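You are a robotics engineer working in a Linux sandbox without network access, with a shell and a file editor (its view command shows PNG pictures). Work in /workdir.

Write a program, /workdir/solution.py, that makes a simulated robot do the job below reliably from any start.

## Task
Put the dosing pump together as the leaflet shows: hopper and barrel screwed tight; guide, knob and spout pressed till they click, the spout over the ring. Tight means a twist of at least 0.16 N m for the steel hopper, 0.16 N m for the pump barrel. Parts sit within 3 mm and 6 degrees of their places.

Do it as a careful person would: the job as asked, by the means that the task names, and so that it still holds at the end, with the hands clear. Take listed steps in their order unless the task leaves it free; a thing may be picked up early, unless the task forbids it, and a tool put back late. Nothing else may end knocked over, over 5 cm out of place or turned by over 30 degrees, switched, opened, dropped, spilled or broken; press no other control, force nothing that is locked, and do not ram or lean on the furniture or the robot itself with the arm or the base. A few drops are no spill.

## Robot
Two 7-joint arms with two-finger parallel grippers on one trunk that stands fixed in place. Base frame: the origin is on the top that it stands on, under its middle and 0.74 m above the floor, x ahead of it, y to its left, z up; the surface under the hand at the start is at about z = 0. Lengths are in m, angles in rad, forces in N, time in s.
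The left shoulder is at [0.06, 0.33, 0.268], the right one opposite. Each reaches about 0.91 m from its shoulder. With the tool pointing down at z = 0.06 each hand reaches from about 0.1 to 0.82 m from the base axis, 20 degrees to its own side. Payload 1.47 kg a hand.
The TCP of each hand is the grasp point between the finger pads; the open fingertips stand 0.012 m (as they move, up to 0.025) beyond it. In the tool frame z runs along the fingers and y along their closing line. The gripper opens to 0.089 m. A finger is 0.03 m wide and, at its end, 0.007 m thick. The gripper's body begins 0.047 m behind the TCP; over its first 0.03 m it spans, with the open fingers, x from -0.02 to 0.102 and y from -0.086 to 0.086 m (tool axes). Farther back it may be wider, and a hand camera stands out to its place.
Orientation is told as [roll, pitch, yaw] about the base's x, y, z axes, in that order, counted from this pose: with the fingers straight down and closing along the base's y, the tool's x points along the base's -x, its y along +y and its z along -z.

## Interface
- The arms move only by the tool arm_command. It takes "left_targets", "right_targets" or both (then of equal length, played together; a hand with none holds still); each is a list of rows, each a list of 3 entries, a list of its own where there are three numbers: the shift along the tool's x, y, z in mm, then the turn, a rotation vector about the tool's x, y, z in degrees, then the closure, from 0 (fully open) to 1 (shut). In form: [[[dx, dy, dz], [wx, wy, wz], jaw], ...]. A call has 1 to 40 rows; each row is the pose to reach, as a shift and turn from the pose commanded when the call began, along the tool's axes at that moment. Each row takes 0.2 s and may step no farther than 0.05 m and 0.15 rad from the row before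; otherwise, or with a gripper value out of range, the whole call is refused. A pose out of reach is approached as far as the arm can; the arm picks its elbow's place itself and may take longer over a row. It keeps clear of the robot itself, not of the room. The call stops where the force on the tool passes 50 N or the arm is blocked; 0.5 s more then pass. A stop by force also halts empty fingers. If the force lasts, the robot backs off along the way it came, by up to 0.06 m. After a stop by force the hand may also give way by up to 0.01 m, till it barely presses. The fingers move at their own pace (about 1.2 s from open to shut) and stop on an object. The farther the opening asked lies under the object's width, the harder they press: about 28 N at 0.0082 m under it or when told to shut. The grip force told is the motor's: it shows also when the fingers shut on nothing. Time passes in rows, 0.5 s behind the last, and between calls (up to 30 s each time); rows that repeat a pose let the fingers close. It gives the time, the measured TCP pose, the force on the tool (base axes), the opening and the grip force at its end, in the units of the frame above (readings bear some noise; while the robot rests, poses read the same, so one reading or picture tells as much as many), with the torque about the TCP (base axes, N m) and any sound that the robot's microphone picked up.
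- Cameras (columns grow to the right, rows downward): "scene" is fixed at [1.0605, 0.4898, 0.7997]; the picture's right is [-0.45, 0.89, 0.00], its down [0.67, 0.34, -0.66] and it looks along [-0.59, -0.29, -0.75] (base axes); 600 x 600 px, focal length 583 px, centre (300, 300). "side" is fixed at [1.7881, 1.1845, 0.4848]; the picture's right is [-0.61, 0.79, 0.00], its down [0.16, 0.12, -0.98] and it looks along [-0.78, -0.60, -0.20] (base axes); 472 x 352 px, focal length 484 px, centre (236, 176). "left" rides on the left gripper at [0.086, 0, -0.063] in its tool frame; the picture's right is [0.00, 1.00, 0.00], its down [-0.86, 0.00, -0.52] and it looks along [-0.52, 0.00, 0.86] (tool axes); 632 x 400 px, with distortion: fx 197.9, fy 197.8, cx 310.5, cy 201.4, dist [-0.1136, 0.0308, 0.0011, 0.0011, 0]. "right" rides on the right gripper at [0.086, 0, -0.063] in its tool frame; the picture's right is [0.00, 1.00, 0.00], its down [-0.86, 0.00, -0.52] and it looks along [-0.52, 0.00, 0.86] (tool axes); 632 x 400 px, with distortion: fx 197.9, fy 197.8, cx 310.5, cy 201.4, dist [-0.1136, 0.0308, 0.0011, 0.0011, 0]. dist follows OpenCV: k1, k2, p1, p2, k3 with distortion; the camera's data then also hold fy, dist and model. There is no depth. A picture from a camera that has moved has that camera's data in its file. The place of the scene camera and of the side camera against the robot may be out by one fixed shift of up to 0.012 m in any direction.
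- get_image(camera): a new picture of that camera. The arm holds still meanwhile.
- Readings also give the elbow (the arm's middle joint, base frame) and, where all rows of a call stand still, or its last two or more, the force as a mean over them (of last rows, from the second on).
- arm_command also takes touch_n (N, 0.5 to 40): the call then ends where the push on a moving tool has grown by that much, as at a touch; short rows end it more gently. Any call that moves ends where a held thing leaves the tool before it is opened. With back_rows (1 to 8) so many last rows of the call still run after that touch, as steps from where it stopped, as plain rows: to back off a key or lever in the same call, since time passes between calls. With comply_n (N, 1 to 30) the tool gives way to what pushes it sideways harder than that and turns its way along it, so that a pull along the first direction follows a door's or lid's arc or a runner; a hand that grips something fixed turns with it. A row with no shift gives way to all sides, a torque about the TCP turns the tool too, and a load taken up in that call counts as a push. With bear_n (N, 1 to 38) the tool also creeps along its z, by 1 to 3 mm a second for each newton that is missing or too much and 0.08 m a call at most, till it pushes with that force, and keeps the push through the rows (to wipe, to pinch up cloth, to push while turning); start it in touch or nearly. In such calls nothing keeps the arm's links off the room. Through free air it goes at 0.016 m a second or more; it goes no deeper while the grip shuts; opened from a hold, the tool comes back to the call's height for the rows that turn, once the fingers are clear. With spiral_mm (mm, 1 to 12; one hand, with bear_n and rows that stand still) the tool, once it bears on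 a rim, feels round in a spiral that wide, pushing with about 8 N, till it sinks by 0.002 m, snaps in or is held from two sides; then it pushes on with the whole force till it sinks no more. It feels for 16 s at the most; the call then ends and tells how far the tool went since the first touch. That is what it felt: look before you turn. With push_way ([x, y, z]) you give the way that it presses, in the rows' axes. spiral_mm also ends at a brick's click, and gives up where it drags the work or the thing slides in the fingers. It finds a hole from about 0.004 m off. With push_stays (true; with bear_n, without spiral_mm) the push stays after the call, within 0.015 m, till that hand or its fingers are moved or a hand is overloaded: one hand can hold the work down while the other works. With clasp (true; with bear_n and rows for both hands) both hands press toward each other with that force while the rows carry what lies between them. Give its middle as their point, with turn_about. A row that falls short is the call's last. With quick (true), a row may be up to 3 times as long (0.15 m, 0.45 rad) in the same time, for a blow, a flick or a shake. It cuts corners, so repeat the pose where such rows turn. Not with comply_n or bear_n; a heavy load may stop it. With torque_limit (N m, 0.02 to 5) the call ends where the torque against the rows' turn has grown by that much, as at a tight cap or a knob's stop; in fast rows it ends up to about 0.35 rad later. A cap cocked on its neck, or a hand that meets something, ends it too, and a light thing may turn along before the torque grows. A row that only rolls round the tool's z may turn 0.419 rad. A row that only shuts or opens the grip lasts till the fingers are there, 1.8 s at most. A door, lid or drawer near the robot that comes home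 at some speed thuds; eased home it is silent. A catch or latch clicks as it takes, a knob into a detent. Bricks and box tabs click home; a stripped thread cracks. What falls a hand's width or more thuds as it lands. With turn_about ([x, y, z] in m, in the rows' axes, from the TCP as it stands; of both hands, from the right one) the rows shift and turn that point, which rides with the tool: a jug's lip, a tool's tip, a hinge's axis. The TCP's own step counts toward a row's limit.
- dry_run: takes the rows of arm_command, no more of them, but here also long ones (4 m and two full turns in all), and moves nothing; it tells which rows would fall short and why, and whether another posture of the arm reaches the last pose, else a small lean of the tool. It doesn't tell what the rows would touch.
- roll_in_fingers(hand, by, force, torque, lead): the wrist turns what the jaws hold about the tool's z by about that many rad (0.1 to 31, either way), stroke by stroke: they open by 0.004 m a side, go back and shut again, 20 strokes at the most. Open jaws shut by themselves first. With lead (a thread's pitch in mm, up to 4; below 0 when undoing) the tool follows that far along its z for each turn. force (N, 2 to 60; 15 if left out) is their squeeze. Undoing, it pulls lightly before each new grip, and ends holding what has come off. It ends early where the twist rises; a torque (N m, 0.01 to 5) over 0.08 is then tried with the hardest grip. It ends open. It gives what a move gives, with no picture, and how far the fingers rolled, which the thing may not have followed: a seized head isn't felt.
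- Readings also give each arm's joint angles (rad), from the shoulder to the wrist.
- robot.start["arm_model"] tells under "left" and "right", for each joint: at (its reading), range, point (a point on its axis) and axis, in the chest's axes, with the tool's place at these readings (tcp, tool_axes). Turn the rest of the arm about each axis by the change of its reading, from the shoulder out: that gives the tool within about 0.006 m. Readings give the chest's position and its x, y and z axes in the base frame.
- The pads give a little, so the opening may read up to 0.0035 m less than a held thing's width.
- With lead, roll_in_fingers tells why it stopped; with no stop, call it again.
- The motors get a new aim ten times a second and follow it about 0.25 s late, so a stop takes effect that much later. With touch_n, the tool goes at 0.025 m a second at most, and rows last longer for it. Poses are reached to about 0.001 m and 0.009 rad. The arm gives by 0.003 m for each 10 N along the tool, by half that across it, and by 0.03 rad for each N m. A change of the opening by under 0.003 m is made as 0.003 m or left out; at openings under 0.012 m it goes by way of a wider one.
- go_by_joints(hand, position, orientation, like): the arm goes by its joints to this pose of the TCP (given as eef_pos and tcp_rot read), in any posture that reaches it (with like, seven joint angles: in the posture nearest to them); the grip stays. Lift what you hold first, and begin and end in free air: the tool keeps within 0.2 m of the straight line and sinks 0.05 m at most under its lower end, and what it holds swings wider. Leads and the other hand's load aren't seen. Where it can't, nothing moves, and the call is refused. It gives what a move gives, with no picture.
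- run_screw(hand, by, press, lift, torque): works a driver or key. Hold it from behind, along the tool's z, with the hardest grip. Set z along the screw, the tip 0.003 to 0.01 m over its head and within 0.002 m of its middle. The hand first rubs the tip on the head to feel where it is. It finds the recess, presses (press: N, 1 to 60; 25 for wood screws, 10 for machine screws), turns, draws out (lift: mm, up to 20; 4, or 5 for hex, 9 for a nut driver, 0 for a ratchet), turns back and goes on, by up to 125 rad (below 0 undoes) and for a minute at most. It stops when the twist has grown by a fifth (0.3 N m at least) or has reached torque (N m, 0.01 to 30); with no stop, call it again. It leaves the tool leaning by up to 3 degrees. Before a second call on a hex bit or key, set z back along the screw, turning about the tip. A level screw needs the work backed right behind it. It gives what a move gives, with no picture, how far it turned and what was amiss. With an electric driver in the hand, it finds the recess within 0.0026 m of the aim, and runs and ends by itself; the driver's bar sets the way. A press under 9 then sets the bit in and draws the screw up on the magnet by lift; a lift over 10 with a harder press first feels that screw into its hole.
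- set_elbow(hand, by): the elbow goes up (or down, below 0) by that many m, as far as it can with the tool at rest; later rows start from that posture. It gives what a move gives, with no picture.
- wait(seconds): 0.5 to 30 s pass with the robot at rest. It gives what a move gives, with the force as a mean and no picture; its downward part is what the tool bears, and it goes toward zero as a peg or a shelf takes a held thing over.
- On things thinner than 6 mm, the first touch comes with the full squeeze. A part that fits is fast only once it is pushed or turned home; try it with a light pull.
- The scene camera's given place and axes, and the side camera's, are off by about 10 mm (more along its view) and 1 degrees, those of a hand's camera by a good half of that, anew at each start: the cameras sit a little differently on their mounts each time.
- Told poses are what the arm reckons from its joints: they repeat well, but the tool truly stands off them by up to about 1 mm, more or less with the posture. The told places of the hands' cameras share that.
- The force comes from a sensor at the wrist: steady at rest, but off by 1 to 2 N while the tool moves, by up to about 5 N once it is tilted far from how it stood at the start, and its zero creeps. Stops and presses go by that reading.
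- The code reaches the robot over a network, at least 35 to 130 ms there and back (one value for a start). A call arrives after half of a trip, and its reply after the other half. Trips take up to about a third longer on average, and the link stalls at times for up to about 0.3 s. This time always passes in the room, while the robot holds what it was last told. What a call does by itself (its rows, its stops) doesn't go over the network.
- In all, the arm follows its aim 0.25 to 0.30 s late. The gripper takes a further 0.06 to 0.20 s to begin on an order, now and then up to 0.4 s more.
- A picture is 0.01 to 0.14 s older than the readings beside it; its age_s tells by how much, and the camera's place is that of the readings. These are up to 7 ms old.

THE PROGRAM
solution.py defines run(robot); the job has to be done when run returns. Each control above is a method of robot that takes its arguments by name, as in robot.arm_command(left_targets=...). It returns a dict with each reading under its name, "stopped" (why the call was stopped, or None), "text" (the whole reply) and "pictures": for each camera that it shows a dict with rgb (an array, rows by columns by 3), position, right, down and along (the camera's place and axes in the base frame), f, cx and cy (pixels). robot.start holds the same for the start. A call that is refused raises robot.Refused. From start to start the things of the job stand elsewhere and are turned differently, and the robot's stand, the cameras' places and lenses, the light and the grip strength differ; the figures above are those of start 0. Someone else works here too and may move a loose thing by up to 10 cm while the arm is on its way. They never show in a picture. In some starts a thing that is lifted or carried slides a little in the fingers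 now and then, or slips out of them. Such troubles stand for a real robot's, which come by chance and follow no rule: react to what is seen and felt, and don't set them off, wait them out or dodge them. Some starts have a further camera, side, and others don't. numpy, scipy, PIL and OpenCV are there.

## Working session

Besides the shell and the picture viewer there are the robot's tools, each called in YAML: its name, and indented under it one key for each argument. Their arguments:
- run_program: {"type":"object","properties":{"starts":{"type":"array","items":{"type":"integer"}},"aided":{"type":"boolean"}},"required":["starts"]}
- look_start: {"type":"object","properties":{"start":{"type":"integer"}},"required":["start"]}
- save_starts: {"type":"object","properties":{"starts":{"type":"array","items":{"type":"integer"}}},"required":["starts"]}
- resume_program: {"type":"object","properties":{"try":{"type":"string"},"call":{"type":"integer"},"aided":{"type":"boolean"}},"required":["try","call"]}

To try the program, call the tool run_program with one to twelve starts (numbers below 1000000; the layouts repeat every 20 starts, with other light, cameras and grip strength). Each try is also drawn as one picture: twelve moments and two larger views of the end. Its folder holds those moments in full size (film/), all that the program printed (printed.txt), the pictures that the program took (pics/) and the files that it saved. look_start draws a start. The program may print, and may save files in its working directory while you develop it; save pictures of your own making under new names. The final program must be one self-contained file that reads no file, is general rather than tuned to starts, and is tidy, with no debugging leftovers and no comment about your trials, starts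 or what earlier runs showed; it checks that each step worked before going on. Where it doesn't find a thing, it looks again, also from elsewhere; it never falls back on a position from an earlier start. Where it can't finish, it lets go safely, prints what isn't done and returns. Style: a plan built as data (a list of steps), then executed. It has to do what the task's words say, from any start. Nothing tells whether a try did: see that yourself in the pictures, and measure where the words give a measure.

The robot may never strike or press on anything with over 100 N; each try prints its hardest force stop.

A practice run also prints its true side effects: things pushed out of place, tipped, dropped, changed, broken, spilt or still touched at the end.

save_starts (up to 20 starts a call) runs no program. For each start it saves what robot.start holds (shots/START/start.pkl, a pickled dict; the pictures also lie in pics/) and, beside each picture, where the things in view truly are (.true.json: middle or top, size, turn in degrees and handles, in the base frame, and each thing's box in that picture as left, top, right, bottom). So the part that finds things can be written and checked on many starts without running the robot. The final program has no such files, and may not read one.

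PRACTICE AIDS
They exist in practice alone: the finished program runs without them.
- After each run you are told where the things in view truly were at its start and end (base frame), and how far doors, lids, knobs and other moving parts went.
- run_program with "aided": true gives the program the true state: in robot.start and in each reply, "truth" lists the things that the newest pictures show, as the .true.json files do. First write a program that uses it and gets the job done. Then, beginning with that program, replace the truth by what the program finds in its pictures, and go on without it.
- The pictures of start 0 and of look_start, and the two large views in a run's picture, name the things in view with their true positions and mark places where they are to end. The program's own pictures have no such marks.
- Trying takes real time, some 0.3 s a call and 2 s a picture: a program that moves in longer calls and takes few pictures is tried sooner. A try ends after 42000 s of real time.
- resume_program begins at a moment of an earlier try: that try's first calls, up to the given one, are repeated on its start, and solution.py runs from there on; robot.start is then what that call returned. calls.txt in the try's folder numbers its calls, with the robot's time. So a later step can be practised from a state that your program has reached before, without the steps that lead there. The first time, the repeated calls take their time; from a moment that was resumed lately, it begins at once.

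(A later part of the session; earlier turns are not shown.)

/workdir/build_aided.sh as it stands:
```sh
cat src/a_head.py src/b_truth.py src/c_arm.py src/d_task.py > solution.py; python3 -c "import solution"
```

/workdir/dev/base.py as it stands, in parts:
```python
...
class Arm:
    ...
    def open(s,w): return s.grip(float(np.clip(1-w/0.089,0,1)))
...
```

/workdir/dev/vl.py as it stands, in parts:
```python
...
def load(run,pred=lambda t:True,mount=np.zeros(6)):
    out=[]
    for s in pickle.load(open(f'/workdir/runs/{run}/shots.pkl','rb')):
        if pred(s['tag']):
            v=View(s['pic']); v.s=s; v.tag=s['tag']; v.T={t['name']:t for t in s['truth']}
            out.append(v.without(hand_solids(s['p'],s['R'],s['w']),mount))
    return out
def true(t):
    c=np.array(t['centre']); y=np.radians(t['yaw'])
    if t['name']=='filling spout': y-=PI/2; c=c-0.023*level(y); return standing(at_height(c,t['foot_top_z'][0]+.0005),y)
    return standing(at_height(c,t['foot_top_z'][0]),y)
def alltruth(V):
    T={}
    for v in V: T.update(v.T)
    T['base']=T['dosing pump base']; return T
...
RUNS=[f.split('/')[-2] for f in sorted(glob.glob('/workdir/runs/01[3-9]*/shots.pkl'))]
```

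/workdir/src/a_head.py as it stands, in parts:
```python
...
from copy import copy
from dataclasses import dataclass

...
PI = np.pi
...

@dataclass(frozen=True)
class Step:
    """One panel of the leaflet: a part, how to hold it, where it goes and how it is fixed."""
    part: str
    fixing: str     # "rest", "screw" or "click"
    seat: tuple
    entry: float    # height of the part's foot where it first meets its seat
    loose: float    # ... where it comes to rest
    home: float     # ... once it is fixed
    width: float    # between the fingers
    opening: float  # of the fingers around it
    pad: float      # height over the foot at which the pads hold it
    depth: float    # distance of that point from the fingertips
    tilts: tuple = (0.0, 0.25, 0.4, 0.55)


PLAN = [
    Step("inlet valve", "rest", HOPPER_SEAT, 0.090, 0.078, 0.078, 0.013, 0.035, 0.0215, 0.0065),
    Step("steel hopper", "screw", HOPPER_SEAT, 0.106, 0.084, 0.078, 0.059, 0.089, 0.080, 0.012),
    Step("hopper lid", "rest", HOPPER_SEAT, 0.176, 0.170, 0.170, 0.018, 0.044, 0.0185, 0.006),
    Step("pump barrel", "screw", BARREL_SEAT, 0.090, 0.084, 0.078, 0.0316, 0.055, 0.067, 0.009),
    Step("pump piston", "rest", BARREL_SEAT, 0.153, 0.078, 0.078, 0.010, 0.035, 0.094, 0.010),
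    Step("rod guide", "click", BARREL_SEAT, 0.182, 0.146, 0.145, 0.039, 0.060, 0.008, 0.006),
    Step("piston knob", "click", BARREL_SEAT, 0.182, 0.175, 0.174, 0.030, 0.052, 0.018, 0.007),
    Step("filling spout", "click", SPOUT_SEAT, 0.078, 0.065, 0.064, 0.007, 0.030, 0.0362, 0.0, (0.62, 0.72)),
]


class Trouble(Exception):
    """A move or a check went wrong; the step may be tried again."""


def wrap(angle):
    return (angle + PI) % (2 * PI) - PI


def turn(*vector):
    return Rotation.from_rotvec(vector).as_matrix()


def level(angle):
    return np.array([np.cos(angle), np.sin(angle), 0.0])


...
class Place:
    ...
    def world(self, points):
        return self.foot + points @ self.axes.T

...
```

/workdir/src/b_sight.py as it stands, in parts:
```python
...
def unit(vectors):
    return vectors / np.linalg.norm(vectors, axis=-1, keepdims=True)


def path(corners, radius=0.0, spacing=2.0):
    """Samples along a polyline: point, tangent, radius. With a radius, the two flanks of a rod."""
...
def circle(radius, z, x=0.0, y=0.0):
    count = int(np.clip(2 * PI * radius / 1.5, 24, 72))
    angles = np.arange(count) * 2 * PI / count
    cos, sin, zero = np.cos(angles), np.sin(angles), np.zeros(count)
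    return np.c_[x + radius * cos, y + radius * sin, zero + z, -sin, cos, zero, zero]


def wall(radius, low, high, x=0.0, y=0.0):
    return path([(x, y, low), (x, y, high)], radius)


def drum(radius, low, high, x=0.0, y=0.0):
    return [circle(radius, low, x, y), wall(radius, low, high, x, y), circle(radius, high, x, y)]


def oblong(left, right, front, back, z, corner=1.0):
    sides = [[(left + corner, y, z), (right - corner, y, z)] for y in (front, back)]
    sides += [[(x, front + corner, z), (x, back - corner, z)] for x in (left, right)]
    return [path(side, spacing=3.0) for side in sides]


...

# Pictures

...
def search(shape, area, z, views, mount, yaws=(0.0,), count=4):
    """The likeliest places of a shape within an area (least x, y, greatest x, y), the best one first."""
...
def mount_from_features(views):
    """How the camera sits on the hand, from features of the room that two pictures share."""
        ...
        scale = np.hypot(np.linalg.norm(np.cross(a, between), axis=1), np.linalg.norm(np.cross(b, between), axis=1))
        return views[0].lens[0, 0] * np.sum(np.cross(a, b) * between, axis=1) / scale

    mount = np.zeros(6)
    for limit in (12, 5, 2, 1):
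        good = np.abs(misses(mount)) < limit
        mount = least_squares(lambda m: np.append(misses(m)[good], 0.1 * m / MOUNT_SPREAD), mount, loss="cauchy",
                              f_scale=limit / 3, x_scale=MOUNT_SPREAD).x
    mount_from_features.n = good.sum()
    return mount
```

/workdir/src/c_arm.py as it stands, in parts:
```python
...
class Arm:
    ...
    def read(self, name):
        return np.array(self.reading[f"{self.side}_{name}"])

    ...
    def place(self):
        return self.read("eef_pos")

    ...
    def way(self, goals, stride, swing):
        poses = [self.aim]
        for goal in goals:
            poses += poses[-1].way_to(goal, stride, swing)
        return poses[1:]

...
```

```bash
cd /workdir && for f in v4 v6 v7 v8 t1 t2 t3 t4 kin; do echo "### $f"; cat dev/$f.py; done; ls runs; cat dev/log.sh
```

```text
### v4
exec(open('/workdir/dev/vl.py').read())
M=pickle.load(open('dev/mounts.pkl','rb'))
PAN={'inlet valve':(12,-2,31),'steel hopper':(33,85,102),'hopper lid':(33,-2,31),'pump barrel':(25,-2,24),'pump barrel ':(20,66,80),'pump piston':(20,-2,20),'pump piston ':(10,96,108),'rod guide':(23,-2,18),'piston knob':(18,-2,27),'filling spout':(12,10,40),'b1':(20,70,94),'b2':(20,70,94),'b3':(9,70,82)}
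OFF={'b1':(-62,20),'b2':(8,20),'b3':(66,20)}
acc={k:0 for k in PAN}; cnt={k:0 for k in PAN}
ang=np.arange(40)*2*PI/40
for run in RUNS[::2]:
    m=M[run]; V=load(run,lambda t:t=='survey' or t.endswith(('above','near')) or t in('inlet valve aside',),m); T=alltruth(V[:9])
    for k,(rm,z0,z1) in PAN.items():
        n='base' if k in OFF else k.strip()
        W=[v for v in V if (v.tag=='survey' or v.tag.startswith(n) or n=='base' and v.tag.startswith('inlet'))]
        p=true(T[n]); W=[v for v in W if np.linalg.norm(v.place-p.foot)<.36 and (n=='base' or n in v.T and np.linalg.norm(true(v.T[n]).foot-p.foot)<.002)]
        x,sh,C=adjust(lambda x:[(v,SHAPES[n],p.moved(*x),m) for v in W],[.003,.003,.03]); p=p.moved(*x)
        r,z=np.meshgrid(np.arange(2,rm,.25),np.arange(z1,z0,-.25)); ox,oy=OFF.get(k,(0,0))
        P=np.stack([ox+r[...,None]*np.cos(ang),oy+r[...,None]*np.sin(ang),z[...,None]+0*ang],-1)/1000; Tn=np.stack([-np.sin(ang),np.cos(ang),0*ang],-1)
        for v in W:
            px=v.pixels(p.world(P),m); nn=1j*(v.pixels(p.world(P+1e-4*Tn),m)-px); nn/=np.abs(nn)+1e-12
            at=(2*px+.5+.5j).astype('c8').reshape(-1,40); e=cv2.remap(v.edges,at.real.copy(),at.imag.copy(),1).view('c8')[...,0].reshape(px.shape)
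            s=np.sqrt(np.maximum((e*nn.conj()**2).real,0)); ok=v.clear[v.cells(px)]; w=(.2/np.linalg.norm(v.place-p.foot))**2
            acc[k]=acc[k]+w*(np.sqrt(s)*ok).sum(-1); cnt[k]=cnt[k]+w*ok.sum(-1)
from scipy.ndimage import maximum_filter
ims=[]
for k,(rm,z0,z1) in PAN.items():
    a=acc[k]/cnt[k]; pk=np.argwhere((a==maximum_filter(a,7))&(a>.6*a.max()))
    print(k,[(2+j*.25,z1-i*.25,round(float(a[i,j]),2)) for i,j in sorted(pk.tolist(),key=lambda t:-a[t[0],t[1]])[:7]])
    im=cv2.applyColorMap(cv2.resize((255*(a/a.max())**2).astype('u1'),None,fx=3,fy=3),cv2.COLORMAP_INFERNO); W=np.zeros((410,380,3),'u1'); W[:im.shape[0],:im.shape[1]]=im
    for r in range(5,rm,5): cv2.putText(W,str(r),((r-2)*12-4,10),0,.4,(0,255,0))
    for z in range(z0//5*5+5,z1,5): cv2.putText(W,str(z),(0,(z1-z)*12+4),0,.4,(0,255,0))
    cv2.putText(W,k,(200,400),0,.6,(255,255,255)); ims.append(W)
sheet(ims,5)
### v6
exec(open('/workdir/dev/vl.py').read())
M=pickle.load(open('dev/mounts.pkl','rb'))
for run in sys.argv[1:] or RUNS[::2]:
    V=load(run,lambda t:t=='survey'); m=mount_from_features(V); T=alltruth(V); out=[]; t0=time.time()
    for n in SHAPES:
        if n in('base','collar'): continue
        p=true(T[n]) if n!='boss' else Place(true(T['base']).world(np.array([.008,.02,0])))
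        F=search(SHAPES[n],(.14,.06,.9,.44),p.foot[2],V,m,yaws=(p.yaw,))
        d=[np.linalg.norm(f.foot-p.foot)*1000 for f,s in F]; k=int(np.argmin(d))
        out.append('%s %s%.2f/%.2f'%(n[-6:],'' if k==0 and d[0]<8 else '!!%d(%.0f) '%(k,d[k]),F[k][1],F[1 if k==0 else 0][1]))
    print(run[4:],' | '.join(out),'%.0fs'%(time.time()-t0))
### v7
# single-view accuracy: errors in the hand's level frame (x away from camera), relative to truth
exec(open('/workdir/dev/vl.py').read())
import collections
M=pickle.load(open('dev/mounts.pkl','rb')); E=collections.defaultdict(list); rng=np.random.default_rng(0)
def hand(v,d): return turn(0,0,-Rotation.from_matrix(v.s['R']@TOOL_DOWN).as_euler('xyz')[2])@d*1000
def fit(views,S,p,m,**k):
    p0=p.moved(*rng.normal(0,.001,2)); x,sh,C=adjust(lambda x:[(v,S,p0.moved(*x),m) for v in views],[.003,.003,.03],**k); return p0.moved(*x),sh,C
for run in RUNS[::int(sys.argv[1])]:
    m=M[run]; V=load(run,mount=m); D={v.tag:v for v in V}; T=alltruth(V[:9]); off=[]; R=[]
    for i,st in enumerate(PLAN):
        n=st.part; S=SHAPES[n]
        if n+' gripped' not in D: break
        p=true(D[n+' near'].T[n])
        for k,vs in (('above',[D[n+' above']]),('near',[D[n+' near']]),('both',[D[n+' above'],D[n+' near']])):
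            q,sh,C=fit(vs,S,p,m); R.append((n[-6:]+' '+k,vs[-1],q.foot-p.foot,sh,likeness(S,q,np.zeros((1,3)),vs,m)[0]))
        g=D[n+' gripped']; q2,sh,C=fit([g],S,q,m); E[n[-6:]+' gripped-both'].append([*hand(g,q2.foot-q.foot)[:2],sh,0])
        if n+' over' not in D: break
        vs=[]
        for k in('aside','over'):
            v=D[n+' '+k]; B=true(v.T['dosing pump base']); held=true(v.T[n])
            sol=S.solids(held)+[c for s2 in PLAN[:i] for c in SHAPES[s2.part].solids(standing(B.world(np.array([*s2.seat,s2.home]))))]
            vs.append(v.without(sol,m))
        for k,w in (('aside',vs[:1]),('over',vs[1:]),('both',vs)):
            q,sh,C=fit(w,SHAPES['base'],B,m); seat=np.array([*st.seat,0])
            R.append(('B '+n[-6:]+' '+k,v,q.world(seat)-B.world(seat),sh,likeness(SHAPES['base'],q,np.zeros((1,3)),w,m)[0]))
    o=np.median([r[2] for r in R],0)
    for k,v,d,sh,l in R: E[k].append([*hand(v,d-o)[:2],sh,l])
for k,e in E.items():
    e=np.array(e); print('%-20s'%k,'mean',e[:,:2].mean(0),'sd',e[:,:2].std(0),'max %.1f'%np.abs(e[:,:2]).max(),'share %.2f..%.2f like %.2f..%.2f'%(e[:,2].min(),e[:,2].max(),e[:,3].min(),e[:,3].max()))
### v8
exec(open('/workdir/dev/vl.py').read())
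import collections
M=pickle.load(open('dev/mounts.pkl','rb')); E=collections.defaultdict(list); rng=np.random.default_rng(0)
def fit(views,S,starts,m,spread):
    R=[]
    for p in starts:
        x,sh,C=adjust(lambda x:[(v,S,p.moved(*x),m) for v in views],spread,reaches=(2.5,2,1.5,1.5)); R.append((sh,p.moved(*x)))
    return sorted(R,key=lambda r:-r[0])
for run in RUNS[::int(sys.argv[1])]:
    m=M[run]; V=load(run,mount=m); D={v.tag:v for v in V}
    for i,st in enumerate(PLAN):
        n=st.part; S=SHAPES[n]
        if n+' over' not in D: break
        p=true(D[n+' near'].T[n]); sh,q=fit([D[n+' above'],D[n+' near']],S,[p.moved(a,b) for a in(-.001,.001) for b in(-.001,.001)],m,[.003,.003,.03])[0]
        g=D[n+' gripped'].s; foot=g['R'].T@(q.foot-g['p'])*[1,0,1]; ax=g['R'].T@q.axes
        for k in('gripped','aside','over'):
            v=D[n+' '+k]; h=Place(v.s['p']+v.s['R']@foot,v.s['R']@ax)
            R=fit([v],S,[h.moved(z=z) for z in np.arange(0,-.011,-.002)],m,[.0002,.0002,.003,.004])
            t=v.T[n]; dz=t['centre'][2]-D[n+' gripped'].T[n]['centre'][2]-(h.foot[2]-q.foot[2])
            E[n[-6:]+' '+k].append([1000*(R[0][1].foot[2]-h.foot[2]-dz),1000*dz,R[0][0]])
        if n+' fitted' in D:
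            v=D[n+' fitted']; B=true(v.T['dosing pump base']); sol=[c for s2 in PLAN[:i+1] for c in SHAPES[s2.part].solids(standing(B.world(np.array([*s2.seat,s2.home]))))]
            B=fit([v.without(sol,m)],SHAPES['base'],[B],m,[.002,.002,.02])[0][1]
            h=standing(B.world(np.array([*st.seat,st.home])),B.yaw-PI/2)
            R=fit([v],S,[h.moved(z=z) for z in np.arange(-.002,.013,.002)],m,[.0004,.0004,.03,.004])
            E[n[-6:]+' fitted'].append([1000*(R[0][1].foot[2]-h.foot[2]),0,R[0][0]])
for k,e in sorted(E.items()):
    e=np.array(e); print('%-16s'%k,'mean %.1f sd %.1f min %.1f max %.1f'%(e[:,0].mean(),e[:,0].std(),e[:,0].min(),e[:,0].max()),'share %.2f..%.2f'%(e[:,2].min(),e[:,2].max()),e[e[:,1]<-1.8,:2].round(1).tolist())
### t1
import sys,pickle,json,glob,numpy as np
sys.path.insert(0,'.')
from solution import *
np.set_printoptions(precision=3,suppress=True)
for n in range(20):
    if n==9: continue
    T={}
    for f in glob.glob(f'shots/{n}/**/*.true.json',recursive=True):
        t=json.load(open(f)); t=t['things'] if isinstance(t,dict) else t
        for x in t: T[x['name']]=x
    e=Eyes.__new__(Eyes); e.T=T
    j=Assembly(None)
    try: j.base,j.places=e.survey(None)
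    except KeyError as k: print(n,'missing',k); continue
    j.fitted=PLAN[:-1]; st=PLAN[-1]; pl=j.places[st.part]
    out=[]
    for tilt in st.tilts:
        out.append((tilt,[round(p.yaw-easy_yaw(p.place),2) for p in j.seat_poses(st,tilt)],[round(p.yaw-easy_yaw(p.place),2) for _,p in j.grip_poses(st,pl.foot,pl.yaw,tilt,0,st.opening)]))
    print(n,round(np.degrees(j.base.yaw)),pl.foot,round(np.degrees(pl.yaw)),out)
### t2
import sys,pickle,numpy as np
sys.path.insert(0,'.'); sys.path.insert(0,'dev')
from solution import *
from kin import Kin
from scipy.optimize import least_squares
np.set_printoptions(precision=2,suppress=True,linewidth=170)
st=pickle.load(open('shots/0/start.pkl','rb')); K=Kin(st); print(K.range.T)
def ik(pose,q0,w=0.002):
    def r(q):
        P,Q,J,_=K.fk(q); return np.r_[P-pose.place,0.2*Rotation.from_matrix(Q@pose.axes.T).as_rotvec(),w*(q-q0)]
    o=least_squares(r,np.clip(q0,K.range[:,0]+.06,K.range[:,1]-.06),bounds=(K.range[:,0]+.05,K.range[:,1]-.05))
    return o.x,np.linalg.norm(o.fun[:6]),K.fk(o.x)[3][3][1]
for name,foot,h in (('typ',[.25,.275],90),('6',[.244,.255],98),('8',[.2,.275],90)):
  for tilt in (0,0.3,0.62,0.8):
    for out in (0,0.03):
      p=Pose.putting(np.array([0,0,.024]),np.array([*foot,.07])+out*level(np.radians(h)),np.radians(h),tilt)
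      best=[]
      for q0 in ([0,-.5,0,2.8,0,1,-1],[.5,-.5,-1,2.8,0,1,-1],[-.5,-.5,1,2.8,0,1,-1],[1.2,-.5,-1.5,2.8,0,1,-1]):
        q,e,el=ik(p,np.array(q0,float)); best.append((round(e*1000,1),np.abs(q-[0,-.5,0,2.8,0,1,-1]).sum(),q,el))
      b=min(best,key=lambda x:(max(x[0],.5),x[1])); print(name,tilt,out,b[0],b[2],b[3])
### t3
import pickle,glob,numpy as np
from scipy.spatial.transform import Rotation as Rot
np.set_printoptions(precision=1,suppress=True,linewidth=170)
for f in sorted(glob.glob('runs/01[3-9]*/shots.pkl')):
    S=pickle.load(open(f,'rb')); g=None; out=[]
    for s in S:
        if ' ' not in s['tag']: continue
        name,k=s['tag'].rsplit(' ',1); t=[x for x in s['truth'] if x['name']==name]
        if not t: continue
        t=t[0]; yaw=Rot.from_matrix(s['R']@np.diag([-1,1,-1.])).as_euler('xyz')[2]
        d=Rot.from_euler('z',-yaw).apply(np.array(t['centre'])-s['p'])*1000
        if k=='gripped': g=d
        if k in('aside','over') and g is not None and (np.linalg.norm(d-g)>1.8 or t['tilt']>1): out.append(f"{name[-6:]} {k} {d-g} t{t['tilt']}")
    print(f[5:-10],' | '.join(out))
### t4
import re,glob,collections,numpy as np
R=collections.defaultdict(list)
for f in sorted(glob.glob('runs/01[56]*/printed.txt')):
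    for sec in open(f).read().split('== ')[1:]:
        n=sec.split('\n')[0]; e=re.search(r'err \[([^\]]*)\]',sec); m=re.findall(r'  (lowered|spiral) t ([\d.]+).*?\] \[([-\d. e]*)\]',sec)
        if not e or not m: continue
        e=np.linalg.norm(np.array(e[1].split(),float))
        z=[1000*float(x[2].split()[2]) for x in m]
        R[n].append((round(e,1),'%.0f'%z[0]+(''if len(m)==1 else '>%.0f(%.0fs)'%(z[-1],float(m[-1][1])-float(m[0][1])))))
for n in R: print(n,' '.join('%.1f:%s'%x for x in sorted(R[n])))
### kin
import numpy as np
from scipy.spatial.transform import Rotation as Rot
class Kin:
    def __init__(s,start,hand='left'):
        m=start['arm_model'][hand]; s.at=np.array(m['at']); s.range=np.array(m['range'])
        s.pt=np.array(m['point'])+start['chest position']; s.ax=np.array(m['axis']); s.ax/=np.linalg.norm(s.ax,axis=1)[:,None]
        s.tcp=np.array(m['tcp'])+start['chest position']; s.R=np.array(m['tool_axes']).T
    def fk(s,q):
        R=np.eye(3); t=np.zeros(3); J=[]
        for a,p,d in zip(s.ax,s.pt,q-s.at):
            J.append((R@a,R@p+t))
            Q=Rot.from_rotvec(a*d).as_matrix(); t=t+R@(p-Q@p); R=R@Q
        p=R@s.tcp+t
        return p,R@s.R,np.array([np.r_[np.cross(a,p-c),a] for a,c in J]).T,J
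    def ik(s,p,R,q):
        q=np.array(q,float)
        for _ in range(200):
            P,Q,J,_j=s.fk(q); e=np.r_[p-P,Rot.from_matrix(R@Q.T).as_rotvec()]
            J=J.copy(); J[:,2]=0
            dq=J.T@np.linalg.solve(J@J.T+1e-4*np.eye(6),e); q+=dq/max(1,np.abs(dq).max()/0.2)
            q=np.clip(q,s.range[:,0],s.range[:,1])
            if np.abs(e).max()<1e-5: break
        return q,np.abs(e).max()
002_start2
003_start2
004_start4
005_start4
006_start4
007_start4
008_start4
009_start4
010_start4
011_start4
012_start0
013_start0
013_start1
013_start8
014_start5
015_start2
015_start3
015_start6
015_start7
016_start1
016_start10
016_start11
016_start12
016_start13
016_start14
016_start15
016_start16
016_start17
016_start18
016_start19
016_start6
#!/bin/sh
# compact log
sed -E 's/ q \[[^]]*\]//; s/\(left hand\): //; s/the force on the tool changed by as much as was asked.*/touch/; s/the torque grew.*/torque/' "$1" | cut -c1-${2:-175}
```

View /workdir/start0/pics/000_scene.png

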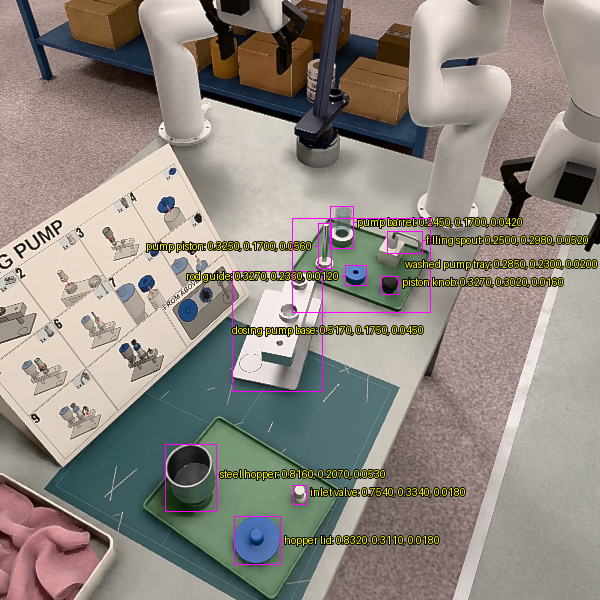

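```bash
cd /workdir && python3 dev/t3.py; python3 dev/t4.py; python3 dev/t2.py; for r in 015_start2 015_start3 015_start7 016_start15 016_start18; do echo $r; sed -n '/== filling spout/,$p' runs/$r/printed.txt | sh dev/log.sh /dev/stdin 150 | grep -E "lowered|spiral|press|TROUBLE|true|SLID" | tail -12; done
```

```text
013_start0 
013_start1  valve over [ 1.7  0.6 -0.2] t1 |  guide over [-1.  -0.2 -1.5] t0
013_start8 
014_start5 
015_start2 hopper aside [ 0.3  0.4 -5.7] t0 | hopper over [-0.  -0.3 -6. ] t0 | n knob over [-0.4  0.  -1.9] t1 |  spout over [ 2.  -1.  -2.8] t5
015_start3  valve over [ 1.7 -0.  -1. ] t0 | hopper over [ 1.3 -0.2 -1.5] t0 | er lid aside [ 1.5  0.4 -1.5] t0 | er lid over [ 1.4  0.3 -2.1] t0 |  spout aside [ 1.1 -0.6 -0.4] t2 |  spout over [ 0.9 -0.3 -0.7] t2
015_start6 
015_start7 barrel aside [0.2 1.5 0.2] t2 | barrel over [ 0.3  0.4 -1.4] t2
016_start1 
016_start10 
016_start11 
016_start12 
016_start13 
016_start14 hopper aside [ 0.3 -0.5 -2.9] t1 | hopper over [ 0.1 -0.8 -2.5] t1
016_start15 barrel over [ 0.9 -0.5 -1.6] t0
016_start16 
016_start17 
016_start18 er lid aside [-0.8 -1.7  0. ] t0 | barrel over [-0.7 -1.5 -4.7] t1 |  guide aside [-1.2 -1.4 -0.6] t1 |  guide over [-0.8 -1.6 -1.2] t1 | n knob over [-0.7 -1.8 -0.3] t0 |  spout aside [ 0.6 -0.1 -1.2] t3 |  spout over [ 2.9  0.  -2.4] t6
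016_start19 
016_start6 
inlet valve 0.6:78 0.7:78 0.8:78 0.8:87>78(3s) 1.0:78 1.0:88>78(3s) 1.1:88>78(3s) 1.2:78 1.3:88>78(3s) 1.4:78 1.7:88>78(18s) 1.7:89>78(4s) 1.8:87>78(7s) 1.8:88>78(3s) 1.8:89>78(3s) 1.9:89>78(18s)
steel hopper 0.7:84 0.9:84 1.0:84 1.2:84 1.4:84 1.4:84 1.5:90>84(5s) 1.6:83 1.6:84 1.6:84 1.7:90>84(7s) 1.8:89>84(18s) 1.8:90>84(5s) 1.9:90>84(17s) 1.9:90>84(18s) 1.9:90>84(6s)
hopper lid 0.6:169 0.6:174>168(9s) 0.7:174>169(17s) 0.7:174>169(4s) 0.9:170 0.9:173>169(6s) 1.2:174>169(9s) 1.3:169 1.3:174>169(8s) 1.3:175>169(4s) 1.3:175>169(8s) 1.6:169 1.6:174>169(8s) 1.7:174>169(7s) 1.8:174>169(8s) 1.8:175>174(39s)
pump barrel 0.7:84 0.9:84 1.0:84 1.2:84 1.2:89>84(18s) 1.5:84 1.5:90>85(18s) 1.6:84 1.6:84 1.6:90>85(18s) 1.7:84 1.7:84 1.8:84 1.8:86>84(4s)
pump piston 0.7:150>77(22s) 0.7:78 0.9:78 0.9:78 1.1:78 1.2:78 1.3:151>78(7s) 1.3:78 1.4:150>77(22s) 1.4:78 1.5:78 1.7:151>77(22s) 2.0:151>78(7s)
rod guide 0.6:146 0.7:146 0.9:146 1.2:146 1.2:149>146(10s) 1.2:150>146(7s) 1.3:146 1.3:152>146(3s) 1.3:153>146(3s) 1.5:152>145(4s) 1.5:153>146(4s) 1.6:152>145(4s) 1.7:151>146(18s)
piston knob 0.9:175 1.1:175 1.1:180>175(18s) 1.2:176 1.5:175 1.5:176 1.5:176 1.6:179>175(9s) 1.7:176 1.8:175 1.8:175 1.9:180>176(4s) 1.9:182>176(10s)
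filling spout 0.6:64 0.9:64 1.0:62 1.2:64 1.2:65 1.2:71>61(17s) 1.4:64 1.6:64
[[-3.05 -2.02 -3.05 -0.05 -3.05 -1.66 -3.05]
 [ 3.05  2.06  3.05  3.16  3.05  3.11  3.05]]
typ 0 0 0.5 [-0.09 -0.95  0.52  3.11  0.5   0.98 -1.64] [-0.15  0.29  0.47]
typ 0 0.03 0.4 [ 0.63 -1.08 -0.7   3.11 -0.68  1.1  -0.96] [-0.11  0.5   0.44]
typ 0.3 0 0.3 [ 0.66 -1.32 -1.11  3.11 -0.84  1.17 -1.03] [-0.13  0.54  0.36]
typ 0.3 0.03 0.4 [ 0.42 -1.14 -0.95  3.11 -0.62  1.07 -1.32] [-0.15  0.47  0.42]
typ 0.62 0 0.0 [ 0.12 -0.76 -0.68  3.11  0.16  0.91 -2.04] [-0.11  0.38  0.51]
typ 0.62 0.03 0.1 [ 0.07 -0.7  -0.74  3.05  0.12  0.96 -2.12] [-0.1   0.38  0.52]
typ 0.8 0 0.1 [ 0.21 -0.61 -0.91  3.04  0.27  0.95 -2.27] [-0.07  0.4   0.53]
typ 0.8 0.03 0.1 [ 0.19 -0.53 -0.96  2.96  0.25  1.01 -2.35] [-0.05  0.39  0.54]
6 0 0 0.4 [ 0.04 -0.94  0.49  3.11  0.48  0.97 -1.37] [-0.15  0.31  0.48]
6 0 0.03 0.5 [-0.36 -1.22  0.83  3.11  0.82  1.24 -1.76] [-0.17  0.2   0.4 ]
6 0.3 0 1.0 [-0.83 -1.58  1.02  3.11  1.26  1.78 -2.21] [-0.1   0.08  0.29]
6 0.3 0.03 0.9 [-0.99 -1.55  0.98  3.11  1.19  1.79 -2.37] [-0.06  0.06  0.3 ]
6 0.62 0 1.0 [-1.21 -1.26  0.98  3.11  1.27  1.82 -2.62] [0.01 0.06 0.39]
6 0.62 0.03 0.5 [ 0.29 -1.6  -1.53  3.11 -0.95  1.37 -1.22] [-0.21  0.46  0.26]
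6 0.8 0 0.3 [-0.86 -0.62  0.38  3.11  0.97  1.29 -2.64] [-0.01  0.22  0.53]
6 0.8 0.03 0.4 [ 0.18 -1.   -1.31  3.11 -0.33  1.   -1.84] [-0.17  0.42  0.44]
8 0 0 6.0 [-0.57 -1.97  1.11  3.11  1.1   2.   -2.11] [-0.15  0.14  0.17]
8 0 0.03 10.2 [ 1.12 -1.97 -1.09  3.11 -1.07  2.02 -0.47] [-0.02  0.6   0.18]
8 0.3 0 9.5 [-1.16 -1.97  1.03  3.11  1.17  2.28 -2.64] [-0.01  0.06  0.18]
8 0.3 0.03 3.4 [-1.35 -1.97  1.04  3.11  1.14  2.29 -2.84] [0.04 0.05 0.18]
8 0.62 0 0.8 [-1.42 -1.37  1.    3.11  1.1   2.   -2.95] [0.06 0.04 0.35]
8 0.62 0.03 0.5 [ 0.1  -1.43 -1.36  3.11 -0.72  1.42 -1.59] [-0.22  0.41  0.32]
8 0.8 0 0.2 [-0.89 -0.61  0.2   3.11  0.68  1.34 -2.74] [-0.01  0.23  0.54]
8 0.8 0.03 0.1 [-0.12 -0.7  -0.91  3.07  0.03  1.15 -2.33] [-0.11  0.35  0.51]
015_start2
SLID
  lowered t 524.8 p [0.4334, 0.2987, 0.1387] y-2.20 t0.62 F [0.3, -0.4, -0.8] T [0.04, 0.01, 0.03] w 0.0063 [0.4408 0.3088 0.071 ] 1 touch
        true [0.454, 0.327, 0.101] 144.0 4 [0.071, 0.131] base [0.505, 0.285] 144.0
  spiral t 541.8 p [0.4263, 0.2897, 0.1288] y-2.17 t0.63 F [8.7, 2.4, 5.0] T [0.09, -0.26, -0.02] w 0.0067 [0.4342 0.3    0.0612]  ['the left tool wen
        true [0.449, 0.323, 0.096] 147.0 6 [0.065, 0.126] base [0.504, 0.283] 144.0
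  press 10 t 543.6 p [0.4299, 0.2923, 0.1274] y-2.17 t0.63 F [1.7, 1.5, 9.3] T [0.12, -0.13, -0.01] w 0.0063   
        true [0.452, 0.325, 0.094] 146.0 4 [0.065, 0.123] base [0.505, 0.285] 144.0
  press 18 t 545.5 p [0.4318, 0.294, 0.1255] y-2.16 t0.64 F [-0.7, 3.7, 17.9] T [0.35, -0.23, 0.05] w 0.0063   ['heard: snap']
        true [0.453, 0.326, 0.091] 146.0 0 [0.064, 0.118] base [0.505, 0.285] 144.0
        true [0.453, 0.326, 0.091] 146.0 0 [0.064, 0.118] base [0.505, 0.285] 144.0
        true [0.453, 0.326, 0.091] 146.0 0 [0.064, 0.118] base [0.505, 0.285] 144.0
015_start3
  lowered t 536.3 p [0.5185, 0.3319, 0.1289] y-3.32 t0.62 F [0.6, -0.5, -0.2] T [0.02, -0.02, 0.0] w 0.0064 [0.5327 0.3297 0.0652] 1 touch
        true [0.554, 0.325, 0.092] 80.0 2 [0.064, 0.12] base [0.539, 0.261] 80.0
  press 10 t 538.1 p [0.5184, 0.3324, 0.1281] y-3.32 t0.64 F [1.2, -1.0, 9.9] T [-0.04, -0.17, -0.02] w 0.0064   
        true [0.554, 0.325, 0.092] 80.0 2 [0.063, 0.12] base [0.539, 0.261] 80.0
  press 18 t 540.0 p [0.5192, 0.3323, 0.1273] y-3.32 t0.65 F [-1.5, -0.6, 18.5] T [-0.02, -0.36, 0.01] w 0.0064   
        true [0.555, 0.325, 0.091] 80.0 3 [0.062, 0.12] base [0.539, 0.261] 80.0
  press 25 t 541.9 p [0.5183, 0.3323, 0.1251] y-3.32 t0.66 F [-6.2, 0.4, 28.6] T [-0.11, -0.4, -0.05] w 0.0064   ['heard: snap']
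        true [0.554, 0.325, 0.091] 80.0 2 [0.062, 0.119] base [0.539, 0.261] 80.0
        true [0.554, 0.325, 0.091] 80.0 0 [0.064, 0.118] base [0.539, 0.261] 80.0
        true [0.554, 0.325, 0.091] 80.0 0 [0.064, 0.118] base [0.539, 0.261] 80.0
015_start7
  lowered t 523.4 p [0.4994, 0.2517, 0.128] y-2.72 t0.62 F [0.2, -0.4, 0.3] T [0.09, -0.06, 0.05] w 0.0064 [0.5129 0.2577 0.0642] 1 touch
        true [0.534, 0.266, 0.092] 114.0 0 [0.065, 0.12] base [0.558, 0.204] 114.0
  press 10 t 525.2 p [0.5016, 0.2515, 0.1272] y-2.71 t0.63 F [-1.4, 0.3, 9.4] T [0.13, -0.15, 0.05] w 0.0064   
        true [0.535, 0.266, 0.091] 114.0 3 [0.062, 0.12] base [0.558, 0.204] 114.0
  press 18 t 527.0 p [0.4997, 0.2518, 0.1261] y-2.71 t0.64 F [-4.7, 1.0, 17.8] T [0.24, -0.33, 0.13] w 0.0064   ['heard: snap']
        true [0.534, 0.266, 0.091] 115.0 1 [0.064, 0.119] base [0.558, 0.204] 114.0
        true [0.534, 0.266, 0.091] 115.0 0 [0.064, 0.118] base [0.558, 0.204] 114.0
        true [0.534, 0.266, 0.091] 115.0 0 [0.064, 0.118] base [0.558, 0.204] 114.0
016_start15
  lowered t 501.5 p [0.5051, 0.3203, 0.1284] y-3.75 t0.62 F [1.3, -1.0, 1.1] T [-0.08, 0.0, -0.05] w 0.0064 [0.5178 0.3113 0.0645] 1 touch
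        true [0.536, 0.298, 0.092] 55.0 2 [0.064, 0.12] base [0.495, 0.245] 55.0
  press 10 t 503.3 p [0.5055, 0.3199, 0.1279] y-3.75 t0.63 F [-1.3, -0.1, 9.3] T [-0.13, -0.04, -0.08] w 0.0064   
        true [0.536, 0.298, 0.092] 55.0 3 [0.063, 0.12] base [0.495, 0.245] 55.0
  press 18 t 505.1 p [0.5064, 0.3201, 0.1271] y-3.75 t0.64 F [-2.2, -0.8, 17.6] T [-0.22, -0.15, -0.08] w 0.0064   
        true [0.536, 0.298, 0.091] 55.0 4 [0.061, 0.12] base [0.495, 0.245] 55.0
  press 25 t 507.0 p [0.5038, 0.3199, 0.1234] y-3.75 t0.65 F [-4.4, 0.2, 24.0] T [-0.33, -0.25, -0.12] w 0.0064   ['heard: snap']
        true [0.535, 0.298, 0.091] 55.0 0 [0.064, 0.119] base [0.495, 0.245] 55.0
        true [0.535, 0.298, 0.091] 55.0 0 [0.064, 0.118] base [0.495, 0.245] 55.0
        true [0.535, 0.298, 0.091] 55.0 0 [0.064, 0.118] base [0.495, 0.245] 55.0
016_start18
SLID
  lowered t 552.6 p [0.4487, 0.2484, 0.1313] y-3.12 t0.62 F [0.2, 1.8, 1.2] T [-0.23, 0.21, -0.15] w 0.0064 [0.4597 0.2486 0.0625] 1 touch
        true [0.483, 0.249, 0.093] 91.0 5 [0.063, 0.123] base [0.48, 0.183] 91.0
  press 10 t 554.4 p [0.4476, 0.2484, 0.1289] y-3.12 t0.63 F [-2.8, 2.6, 7.7] T [-0.21, 0.16, -0.16] w 0.0064   
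        true [0.483, 0.249, 0.091] 91.0 4 [0.062, 0.12] base [0.48, 0.183] 91.0
  press 18 t 556.3 p [0.4474, 0.2486, 0.1282] y-3.12 t0.64 F [-1.7, 2.0, 17.8] T [-0.25, -0.09, -0.17] w 0.0064   
        true [0.483, 0.249, 0.091] 91.0 4 [0.061, 0.12] base [0.48, 0.183] 91.0
  press 25 t 558.1 p [0.4453, 0.2485, 0.1249] y-3.12 t0.65 F [-3.1, 3.4, 21.9] T [-0.26, -0.14, -0.15] w 0.0064   ['heard: snap']
        true [0.482, 0.249, 0.091] 91.0 0 [0.064, 0.118] base [0.48, 0.183] 91.0
        true [0.482, 0.249, 0.091] 91.0 0 [0.064, 0.118] base [0.48, 0.183] 91.0
        true [0.482, 0.249, 0.091] 91.0 0 [0.064, 0.118] base [0.48, 0.183] 91.0
```

```bash
cd /workdir && cat > dev/t5.py <<'E'
import pickle,glob,numpy as np
for f in sorted(glob.glob('runs/01[3-9]*/shots.pkl')):
    S=pickle.load(open(f,'rb')); out=[]
    for s in S:
        if s['tag'] in('pump piston fitted','rod guide over','rod guide fitted','piston knob over'):
            t=[x for x in s['truth'] if x['name']=='pump piston']
            if t: out.append('%s %.1f'%(s['tag'][-12:],t[0]['tilt']))
    print(f[5:-10],out)
print(S[0]['truth'])
E
python3 dev/t5.py
```

```text
013_start0 ['iston fitted 0.0', 'd guide over 0.0']
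013_start1 ['iston fitted 0.0', 'd guide over 0.0']
013_start8 ['iston fitted 0.0', 'd guide over 0.0', 'guide fitted 0.0', 'on knob over 0.0']
014_start5 ['iston fitted 0.0', 'd guide over 0.0', 'guide fitted 0.0', 'on knob over 0.0']
015_start2 ['iston fitted 0.0', 'd guide over 0.0', 'guide fitted 0.0', 'on knob over 0.0']
015_start3 ['iston fitted 0.0', 'd guide over 0.0', 'guide fitted 0.0', 'on knob over 0.0']
015_start6 ['iston fitted 0.0', 'd guide over 0.0', 'guide fitted 0.0', 'on knob over 0.0']
015_start7 ['iston fitted 0.0', 'd guide over 0.0', 'guide fitted 0.0', 'on knob over 0.0']
016_start1 ['iston fitted 0.0', 'd guide over 0.0', 'guide fitted 0.0', 'on knob over 0.0']
016_start10 ['iston fitted 0.0', 'd guide over 0.0', 'guide fitted 0.0', 'on knob over 0.0']
016_start11 ['iston fitted 0.0', 'd guide over 0.0', 'guide fitted 0.0', 'on knob over 0.0']
016_start12 []
016_start13 ['iston fitted 0.0', 'd guide over 0.0', 'guide fitted 0.0', 'on knob over 0.0']
016_start14 []
016_start15 ['iston fitted 0.0', 'd guide over 0.0', 'guide fitted 0.0', 'on knob over 0.0']
016_start16 []
016_start17 ['iston fitted 0.0', 'd guide over 0.0', 'guide fitted 0.0', 'on knob over 0.0']
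016_start18 ['iston fitted 0.0', 'd guide over 0.0', 'guide fitted 0.0', 'on knob over 0.0']
016_start19 ['iston fitted 0.0', 'd guide over 0.0', 'guide fitted 0.0', 'on knob over 0.0']
016_start6 ['iston fitted 0.0', 'd guide over 0.0', 'guide fitted 0.0', 'on knob over 0.0']
[{'name': 'dosing pump base', 'centre': [0.561, 0.224, 0.045], 'size': [0.2, 0.11, 0.09], 'yaw': -102.0, 'tilt': 0, 'foot_top_z': [0.0, 0.09]}, {'name': 'inlet valve', 'centre': [0.694, 0.313, 0.018], 'size': [0.018, 0.018, 0.028], 'yaw': -179.0, 'tilt': 0, 'foot_top_z': [0.004, 0.032]}, {'name': 'pump piston', 'centre': [0.334, 0.162, 0.056], 'size': [0.025, 0.025, 0.104], 'yaw': -172.0, 'tilt': 0, 'foot_top_z': [0.004, 0.108]}, {'name': 'hopper lid', 'centre': [0.774, 0.3, 0.018], 'size': [0.061, 0.061, 0.028], 'yaw': -179.0, 'tilt': 0, 'foot_top_z': [0.004, 0.032]}, {'name': 'steel hopper', 'centre': [0.771, 0.195, 0.053], 'size': [0.059, 0.059, 0.098], 'yaw': -179.0, 'tilt': 0, 'foot_top_z': [0.004, 0.102]}, {'name': 'pump barrel', 'centre': [0.254, 0.151, 0.042], 'size': [0.044, 0.044, 0.075], 'yaw': -172.0, 'tilt': 0, 'foot_top_z': [0.004, 0.079]}, {'name': 'rod guide', 'centre': [0.326, 0.227, 0.012], 'size': [0.039, 0.039, 0.015], 'yaw': -172.0, 'tilt': 0, 'foot_top_z': [0.004, 0.019]}, {'name': 'piston knob', 'centre': [0.317, 0.293, 0.016], 'size': [0.03, 0.03, 0.024], 'yaw': -172.0, 'tilt': 0, 'foot_top_z': [0.004, 0.028]}, {'name': 'filling spout', 'centre': [0.241, 0.278, 0.052], 'size': [0.019, 0.065, 0.054], 'yaw': -172.0, 'tilt': 1, 'foot_top_z': [0.024, 0.08]}, {'name': 'washed pump tray', 'centre': [0.286, 0.216, 0.02], 'size': [0.17, 0.22, 0.039], 'yaw': -172.0, 'tilt': 0, 'foot_top_z': [0.0, 0.039]}, {'name': 'washed hopper tray', 'centre': [0.74, 0.249, 0.006], 'size': [0.17, 0.22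, 0.011], 'yaw': -179.0, 'tilt': 0, 'foot_top_z': [0.0, 0.011]}, {'name': 'dosing pump leaflet', 'centre': [0.464, -0.112, 0.133], 'size': [0.42, 0.193, 0.265], 'yaw': -176.0, 'tilt': 0, 'foot_top_z': [0.0, 0.265]}]
```

```bash
cd /workdir && cp -r src dev/src_old && python3 - <<'E'
import re
s=open('src/b_sight.py').read()
a=s.index('@dataclass\nclass Shape'); b=s.index('# Pictures')
new='''@dataclass
class Shape:
    lines: list              # of samples
    drums: list              # the solid, as upright cylinders (radius, low, high, x, y) ...
    boxes: tuple = ()        # ... and boxes (left, right, front, back, high)
    glass: tuple = ()        # cylinders that hide nothing
    paint: str = ""          # the colour that it shows ...
    painted: tuple = (0, 0)  # ... on a circle (radius, z)

    def __post_init__(self):
        samples = np.vstack(self.lines)
        self.points, self.tangents, self.radii = samples[:, :3] / 1000, samples[:, 3:6], samples[:, 6:] / 1000
        self.spots = circle(*self.painted)[::4, :3] / 1000
        self.drums, self.glass = ([(*cylinder, 0, 0)[:5] for cylinder in kind] for kind in (self.drums, self.glass))

    @property
    def top(self):
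        return max(cylinder[2] for cylinder in self.drums + self.glass) / 1000

    def shifted(self, shift):
        x, y, z = 1000 * np.array(shift)
        drums, glass = ([np.add(cylinder, (0, z, z, x, y)) for cylinder in kind] for kind in (self.drums, self.glass))
        return Shape([line + [x, y, z, 0, 0, 0, 0] for line in self.lines], drums, glass=glass)

    def beside(self, other):
        """The shape with another one in the way."""
        return replace(self, drums=self.drums + other.drums, boxes=self.boxes + other.boxes, glass=self.glass + other.glass)

    def __add__(self, other):
        return replace(self.beside(other), lines=self.lines + other.lines)

    def holds(self, points):
        x, y, z = np.moveaxis(1000 * points, -1, 0)
        inside = np.zeros(x.shape, bool)
        for radius, low, high, at_x, at_y in self.drums:
            inside |= (np.hypot(x - at_x, y - at_y) < radius - 0.2) & (z > low) & (z < high - 0.2)
        for left, right, front, back, high in self.boxes:
            inside |= (x > left + 0.2) & (x < right - 0.2) & (y > front + 0.2) & (y < back - 0.2) & (z < high - 0.2)
        return inside

    def solids(self, place):
        """The corners of its cylinders."""
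        return [place.world(np.vstack([circle(radius, z, x, y)[:, :3] for z in (low, high)]) / 1000)
                for radius, low, high, x, y in self.drums + self.glass]

    def posts(self, place):
        """The upright cylinders that enclose it: top x, y, z and radius."""
        tops = [(x, y, high, radius) for radius, _, high, x, y in self.drums + self.glass]
        tops += [(x, (front + back) / 2, high, (back - front) / 2 + 4) for left, right, front, back, high in self.boxes
                 for x in np.linspace(left + 22, right - 22, 5)]
        tops = np.array(tops) / 1000
        return np.c_[place.world(tops[:, :3]), tops[:, 3]]

    def outline(self, eye):
        """The edge points that are seen from a place in the shape's frame, and their tangents."""
        across = eye - self.points
        across -= self.tangents * np.sum(across * self.tangents, axis=1, keepdims=True)
        ratio = np.clip(self.radii / np.linalg.norm(across, axis=1, keepdims=True), -1, 1)
        across = unit(across)
        points = self.points + self.radii * (ratio * across + np.sqrt(1 - ratio ** 2) * np.cross(self.tangents, across))
        probes = points[:, None] + unit(eye - points)[:, None] * PROBES[:, None]
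        seen = ~self.holds(probes).any(axis=1)
        return points[seen], self.tangents[seen]


PROBES = np.append(np.geomspace(0.001, 0.025, 12), np.arange(0.032, 0.18, 0.009))
BASE = Shape(
    [*oblong(-99.2, 99.2, -54.2, 54.2, 7, 9), *oblong(-88, 88, -4, 44, 77.8), circle(5, 77.8, 66, 20),
     circle(14, 78.8, -62, 20), circle(14.1, 90, -62, 20), circle(10.2, 89.6, -62, 20),
     circle(16.6, 78.8, 8, 20), circle(16.6, 90, 8, 20), circle(13.3, 89.6, 8, 20)],
    [(14, 78, 89.6, -62, 20), (16.5, 78, 89.6, 8, 20)], boxes=((-88, 88, -4, 44, 77.8),))
BOSS = Shape([circle(16.6, 78.8), circle(16.6, 90), circle(13.3, 89.6)], [(16.5, 78, 89.6)], paint="pale", painted=(21, 78))
COLLAR = Shape([*drum(9.2, 15.2, 34.3), wall(3.1, 35, 47)], [(9.2, 15.2, 34.3)], paint="pale", painted=(15, 14.5))
SHAPES = {
    "inlet valve": Shape([*drum(9, 1.5, 4.7), wall(6.5, 10, 27), circle(6.7, 27.4)],
                         [(9, 0, 4.7), (6.5, 4.7, 27.4)], paint="pale", painted=(3, 28)),
    "steel hopper": Shape([circle(29.6, 98), circle(26.9, 97.8), wall(29.3, 51, 98)],
                          [(29.3, 51, 97.8), (20, 0, 51)], paint="dark", painted=(15, 98)),
    "hopper lid": Shape([circle(30.2, 9.8), wall(9.1, 12, 26), circle(6.9, 28), circle(9.1, 26.5)],
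                        [(30, 0, 9.8), (9, 9.8, 26.5)], paint="blue", painted=(22, 10)),
    "pump barrel": Shape([circle(22.3, 18.5), circle(12.5, 18.5), wall(15.9, 20, 75), circle(16, 75), circle(12.5, 75)],
                         [(22, 0, 18.5)], glass=[(16, 18.5, 75)], paint="pale", painted=(19, 18)),
    "pump piston": Shape([circle(12, 12.6), wall(4.8, 13, 103), circle(5, 103.3)],
                         [(12, 0, 12.6), (4.8, 12.6, 103.3)], paint="pale", painted=(10, 12)),
    "rod guide": Shape([*drum(19.5, 0.2, 14.9), circle(5.1, 14.9)], [(19.5, 0, 14.9)], paint="blue", painted=(13, 15)),
    "piston knob": Shape([*drum(14.7, 11, 20.8), circle(12, 24.2), circle(10.5, 0.4)],
                         [(10, 0, 11), (14.7, 11, 20.8), (12, 20.8, 24.2)], paint="dark", painted=(8, 24)),
    "filling spout": Shape([path([(0, -8, 50.7), (0, -44, 50.7), (0, -49.7, 48.5), (0, -52, 43), (0, -52, 21)], 3.1),
                            *drum(9.2, 15.2, 34.3)], [(9.2, 15.2, 34.3)],
                           glass=[(4, 21, 54, 0, y) for y in range(0, -53, -13)], paint="pale", painted=(15, 14.5)),
}
# The parts as they stand in their trays, two of them in a holder.
LOOSE_SHAPES = {
    **SHAPES,
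    "pump piston": SHAPES["pump piston"] + Shape([circle(17.3, 7.7)], [(17, 0, 7.7)]),
    "filling spout": SHAPES["filling spout"] + Shape(oblong(-22, 22, -18.4, 18.4, 14.5), [], glass=[(28, -20, 14.5)]),
}


'''
s=s[:a]+new+s[b:]
s=s.replace('    mount_from_features.n = good.sum()\n','')
open('src/b_sight.py','w').write(s)
h=open('src/a_head.py').read().replace('import dataclass','import dataclass, replace'); open('src/a_head.py','w').write(h)
v=open('dev/vl.py').read().replace("y-=PI/2; c=c-0.023*level(y); return","c=c-0.023*level(y-PI/2); return"); open('dev/vl.py','w').write(v)
E
cat > dev/v9.py <<'E'
exec(open('/workdir/dev/vl.py').read())
for run in sys.argv[1:] or RUNS[::2]:
    V=load(run,lambda t:t=='survey'); m=mount_from_features(V); T=alltruth(V); out=[]; t0=time.time()
    p=true(T['filling spout'])
    for S in (COLLAR,replace(COLLAR,lines=COLLAR.lines[:3])):
        F=search(S,(.14,.06,.9,.44),p.foot[2],V,m,count=40)
        d=[np.linalg.norm(f.foot-p.foot)*1000 for f,s in F]; k=int(np.argmin(d))
        out.append('rank %d d %.0f %.2f/%.2f'%(k,d[k],F[k][1],F[1 if k==0 else 0][1]))
    print(run[4:],' | '.join(out),'%.0fs'%(time.time()-t0))
E
python3 dev/v9.py
```

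```text
start0 rank 0 d 1 0.40/0.20 | rank 0 d 1 0.41/0.22 3s
start8 rank 0 d 2 0.39/0.22 | rank 0 d 2 0.41/0.25 3s
start2 rank 0 d 1 0.44/0.21 | rank 0 d 1 0.45/0.23 3s
start6 rank 0 d 3 0.35/0.19 | rank 0 d 3 0.35/0.19 3s
start1 rank 0 d 1 0.46/0.20 | rank 0 d 1 0.49/0.22 3s
start11 rank 0 d 1 0.38/0.21 | rank 0 d 1 0.39/0.23 3s
start13 rank 0 d 2 0.35/0.23 | rank 0 d 2 0.36/0.26 3s
start15 rank 0 d 1 0.39/0.20 | rank 0 d 1 0.40/0.23 3s
start17 rank 0 d 3 0.37/0.21 | rank 0 d 3 0.38/0.22 3s
start19 rank 0 d 1 0.43/0.20 | rank 0 d 1 0.45/0.23 3s
```

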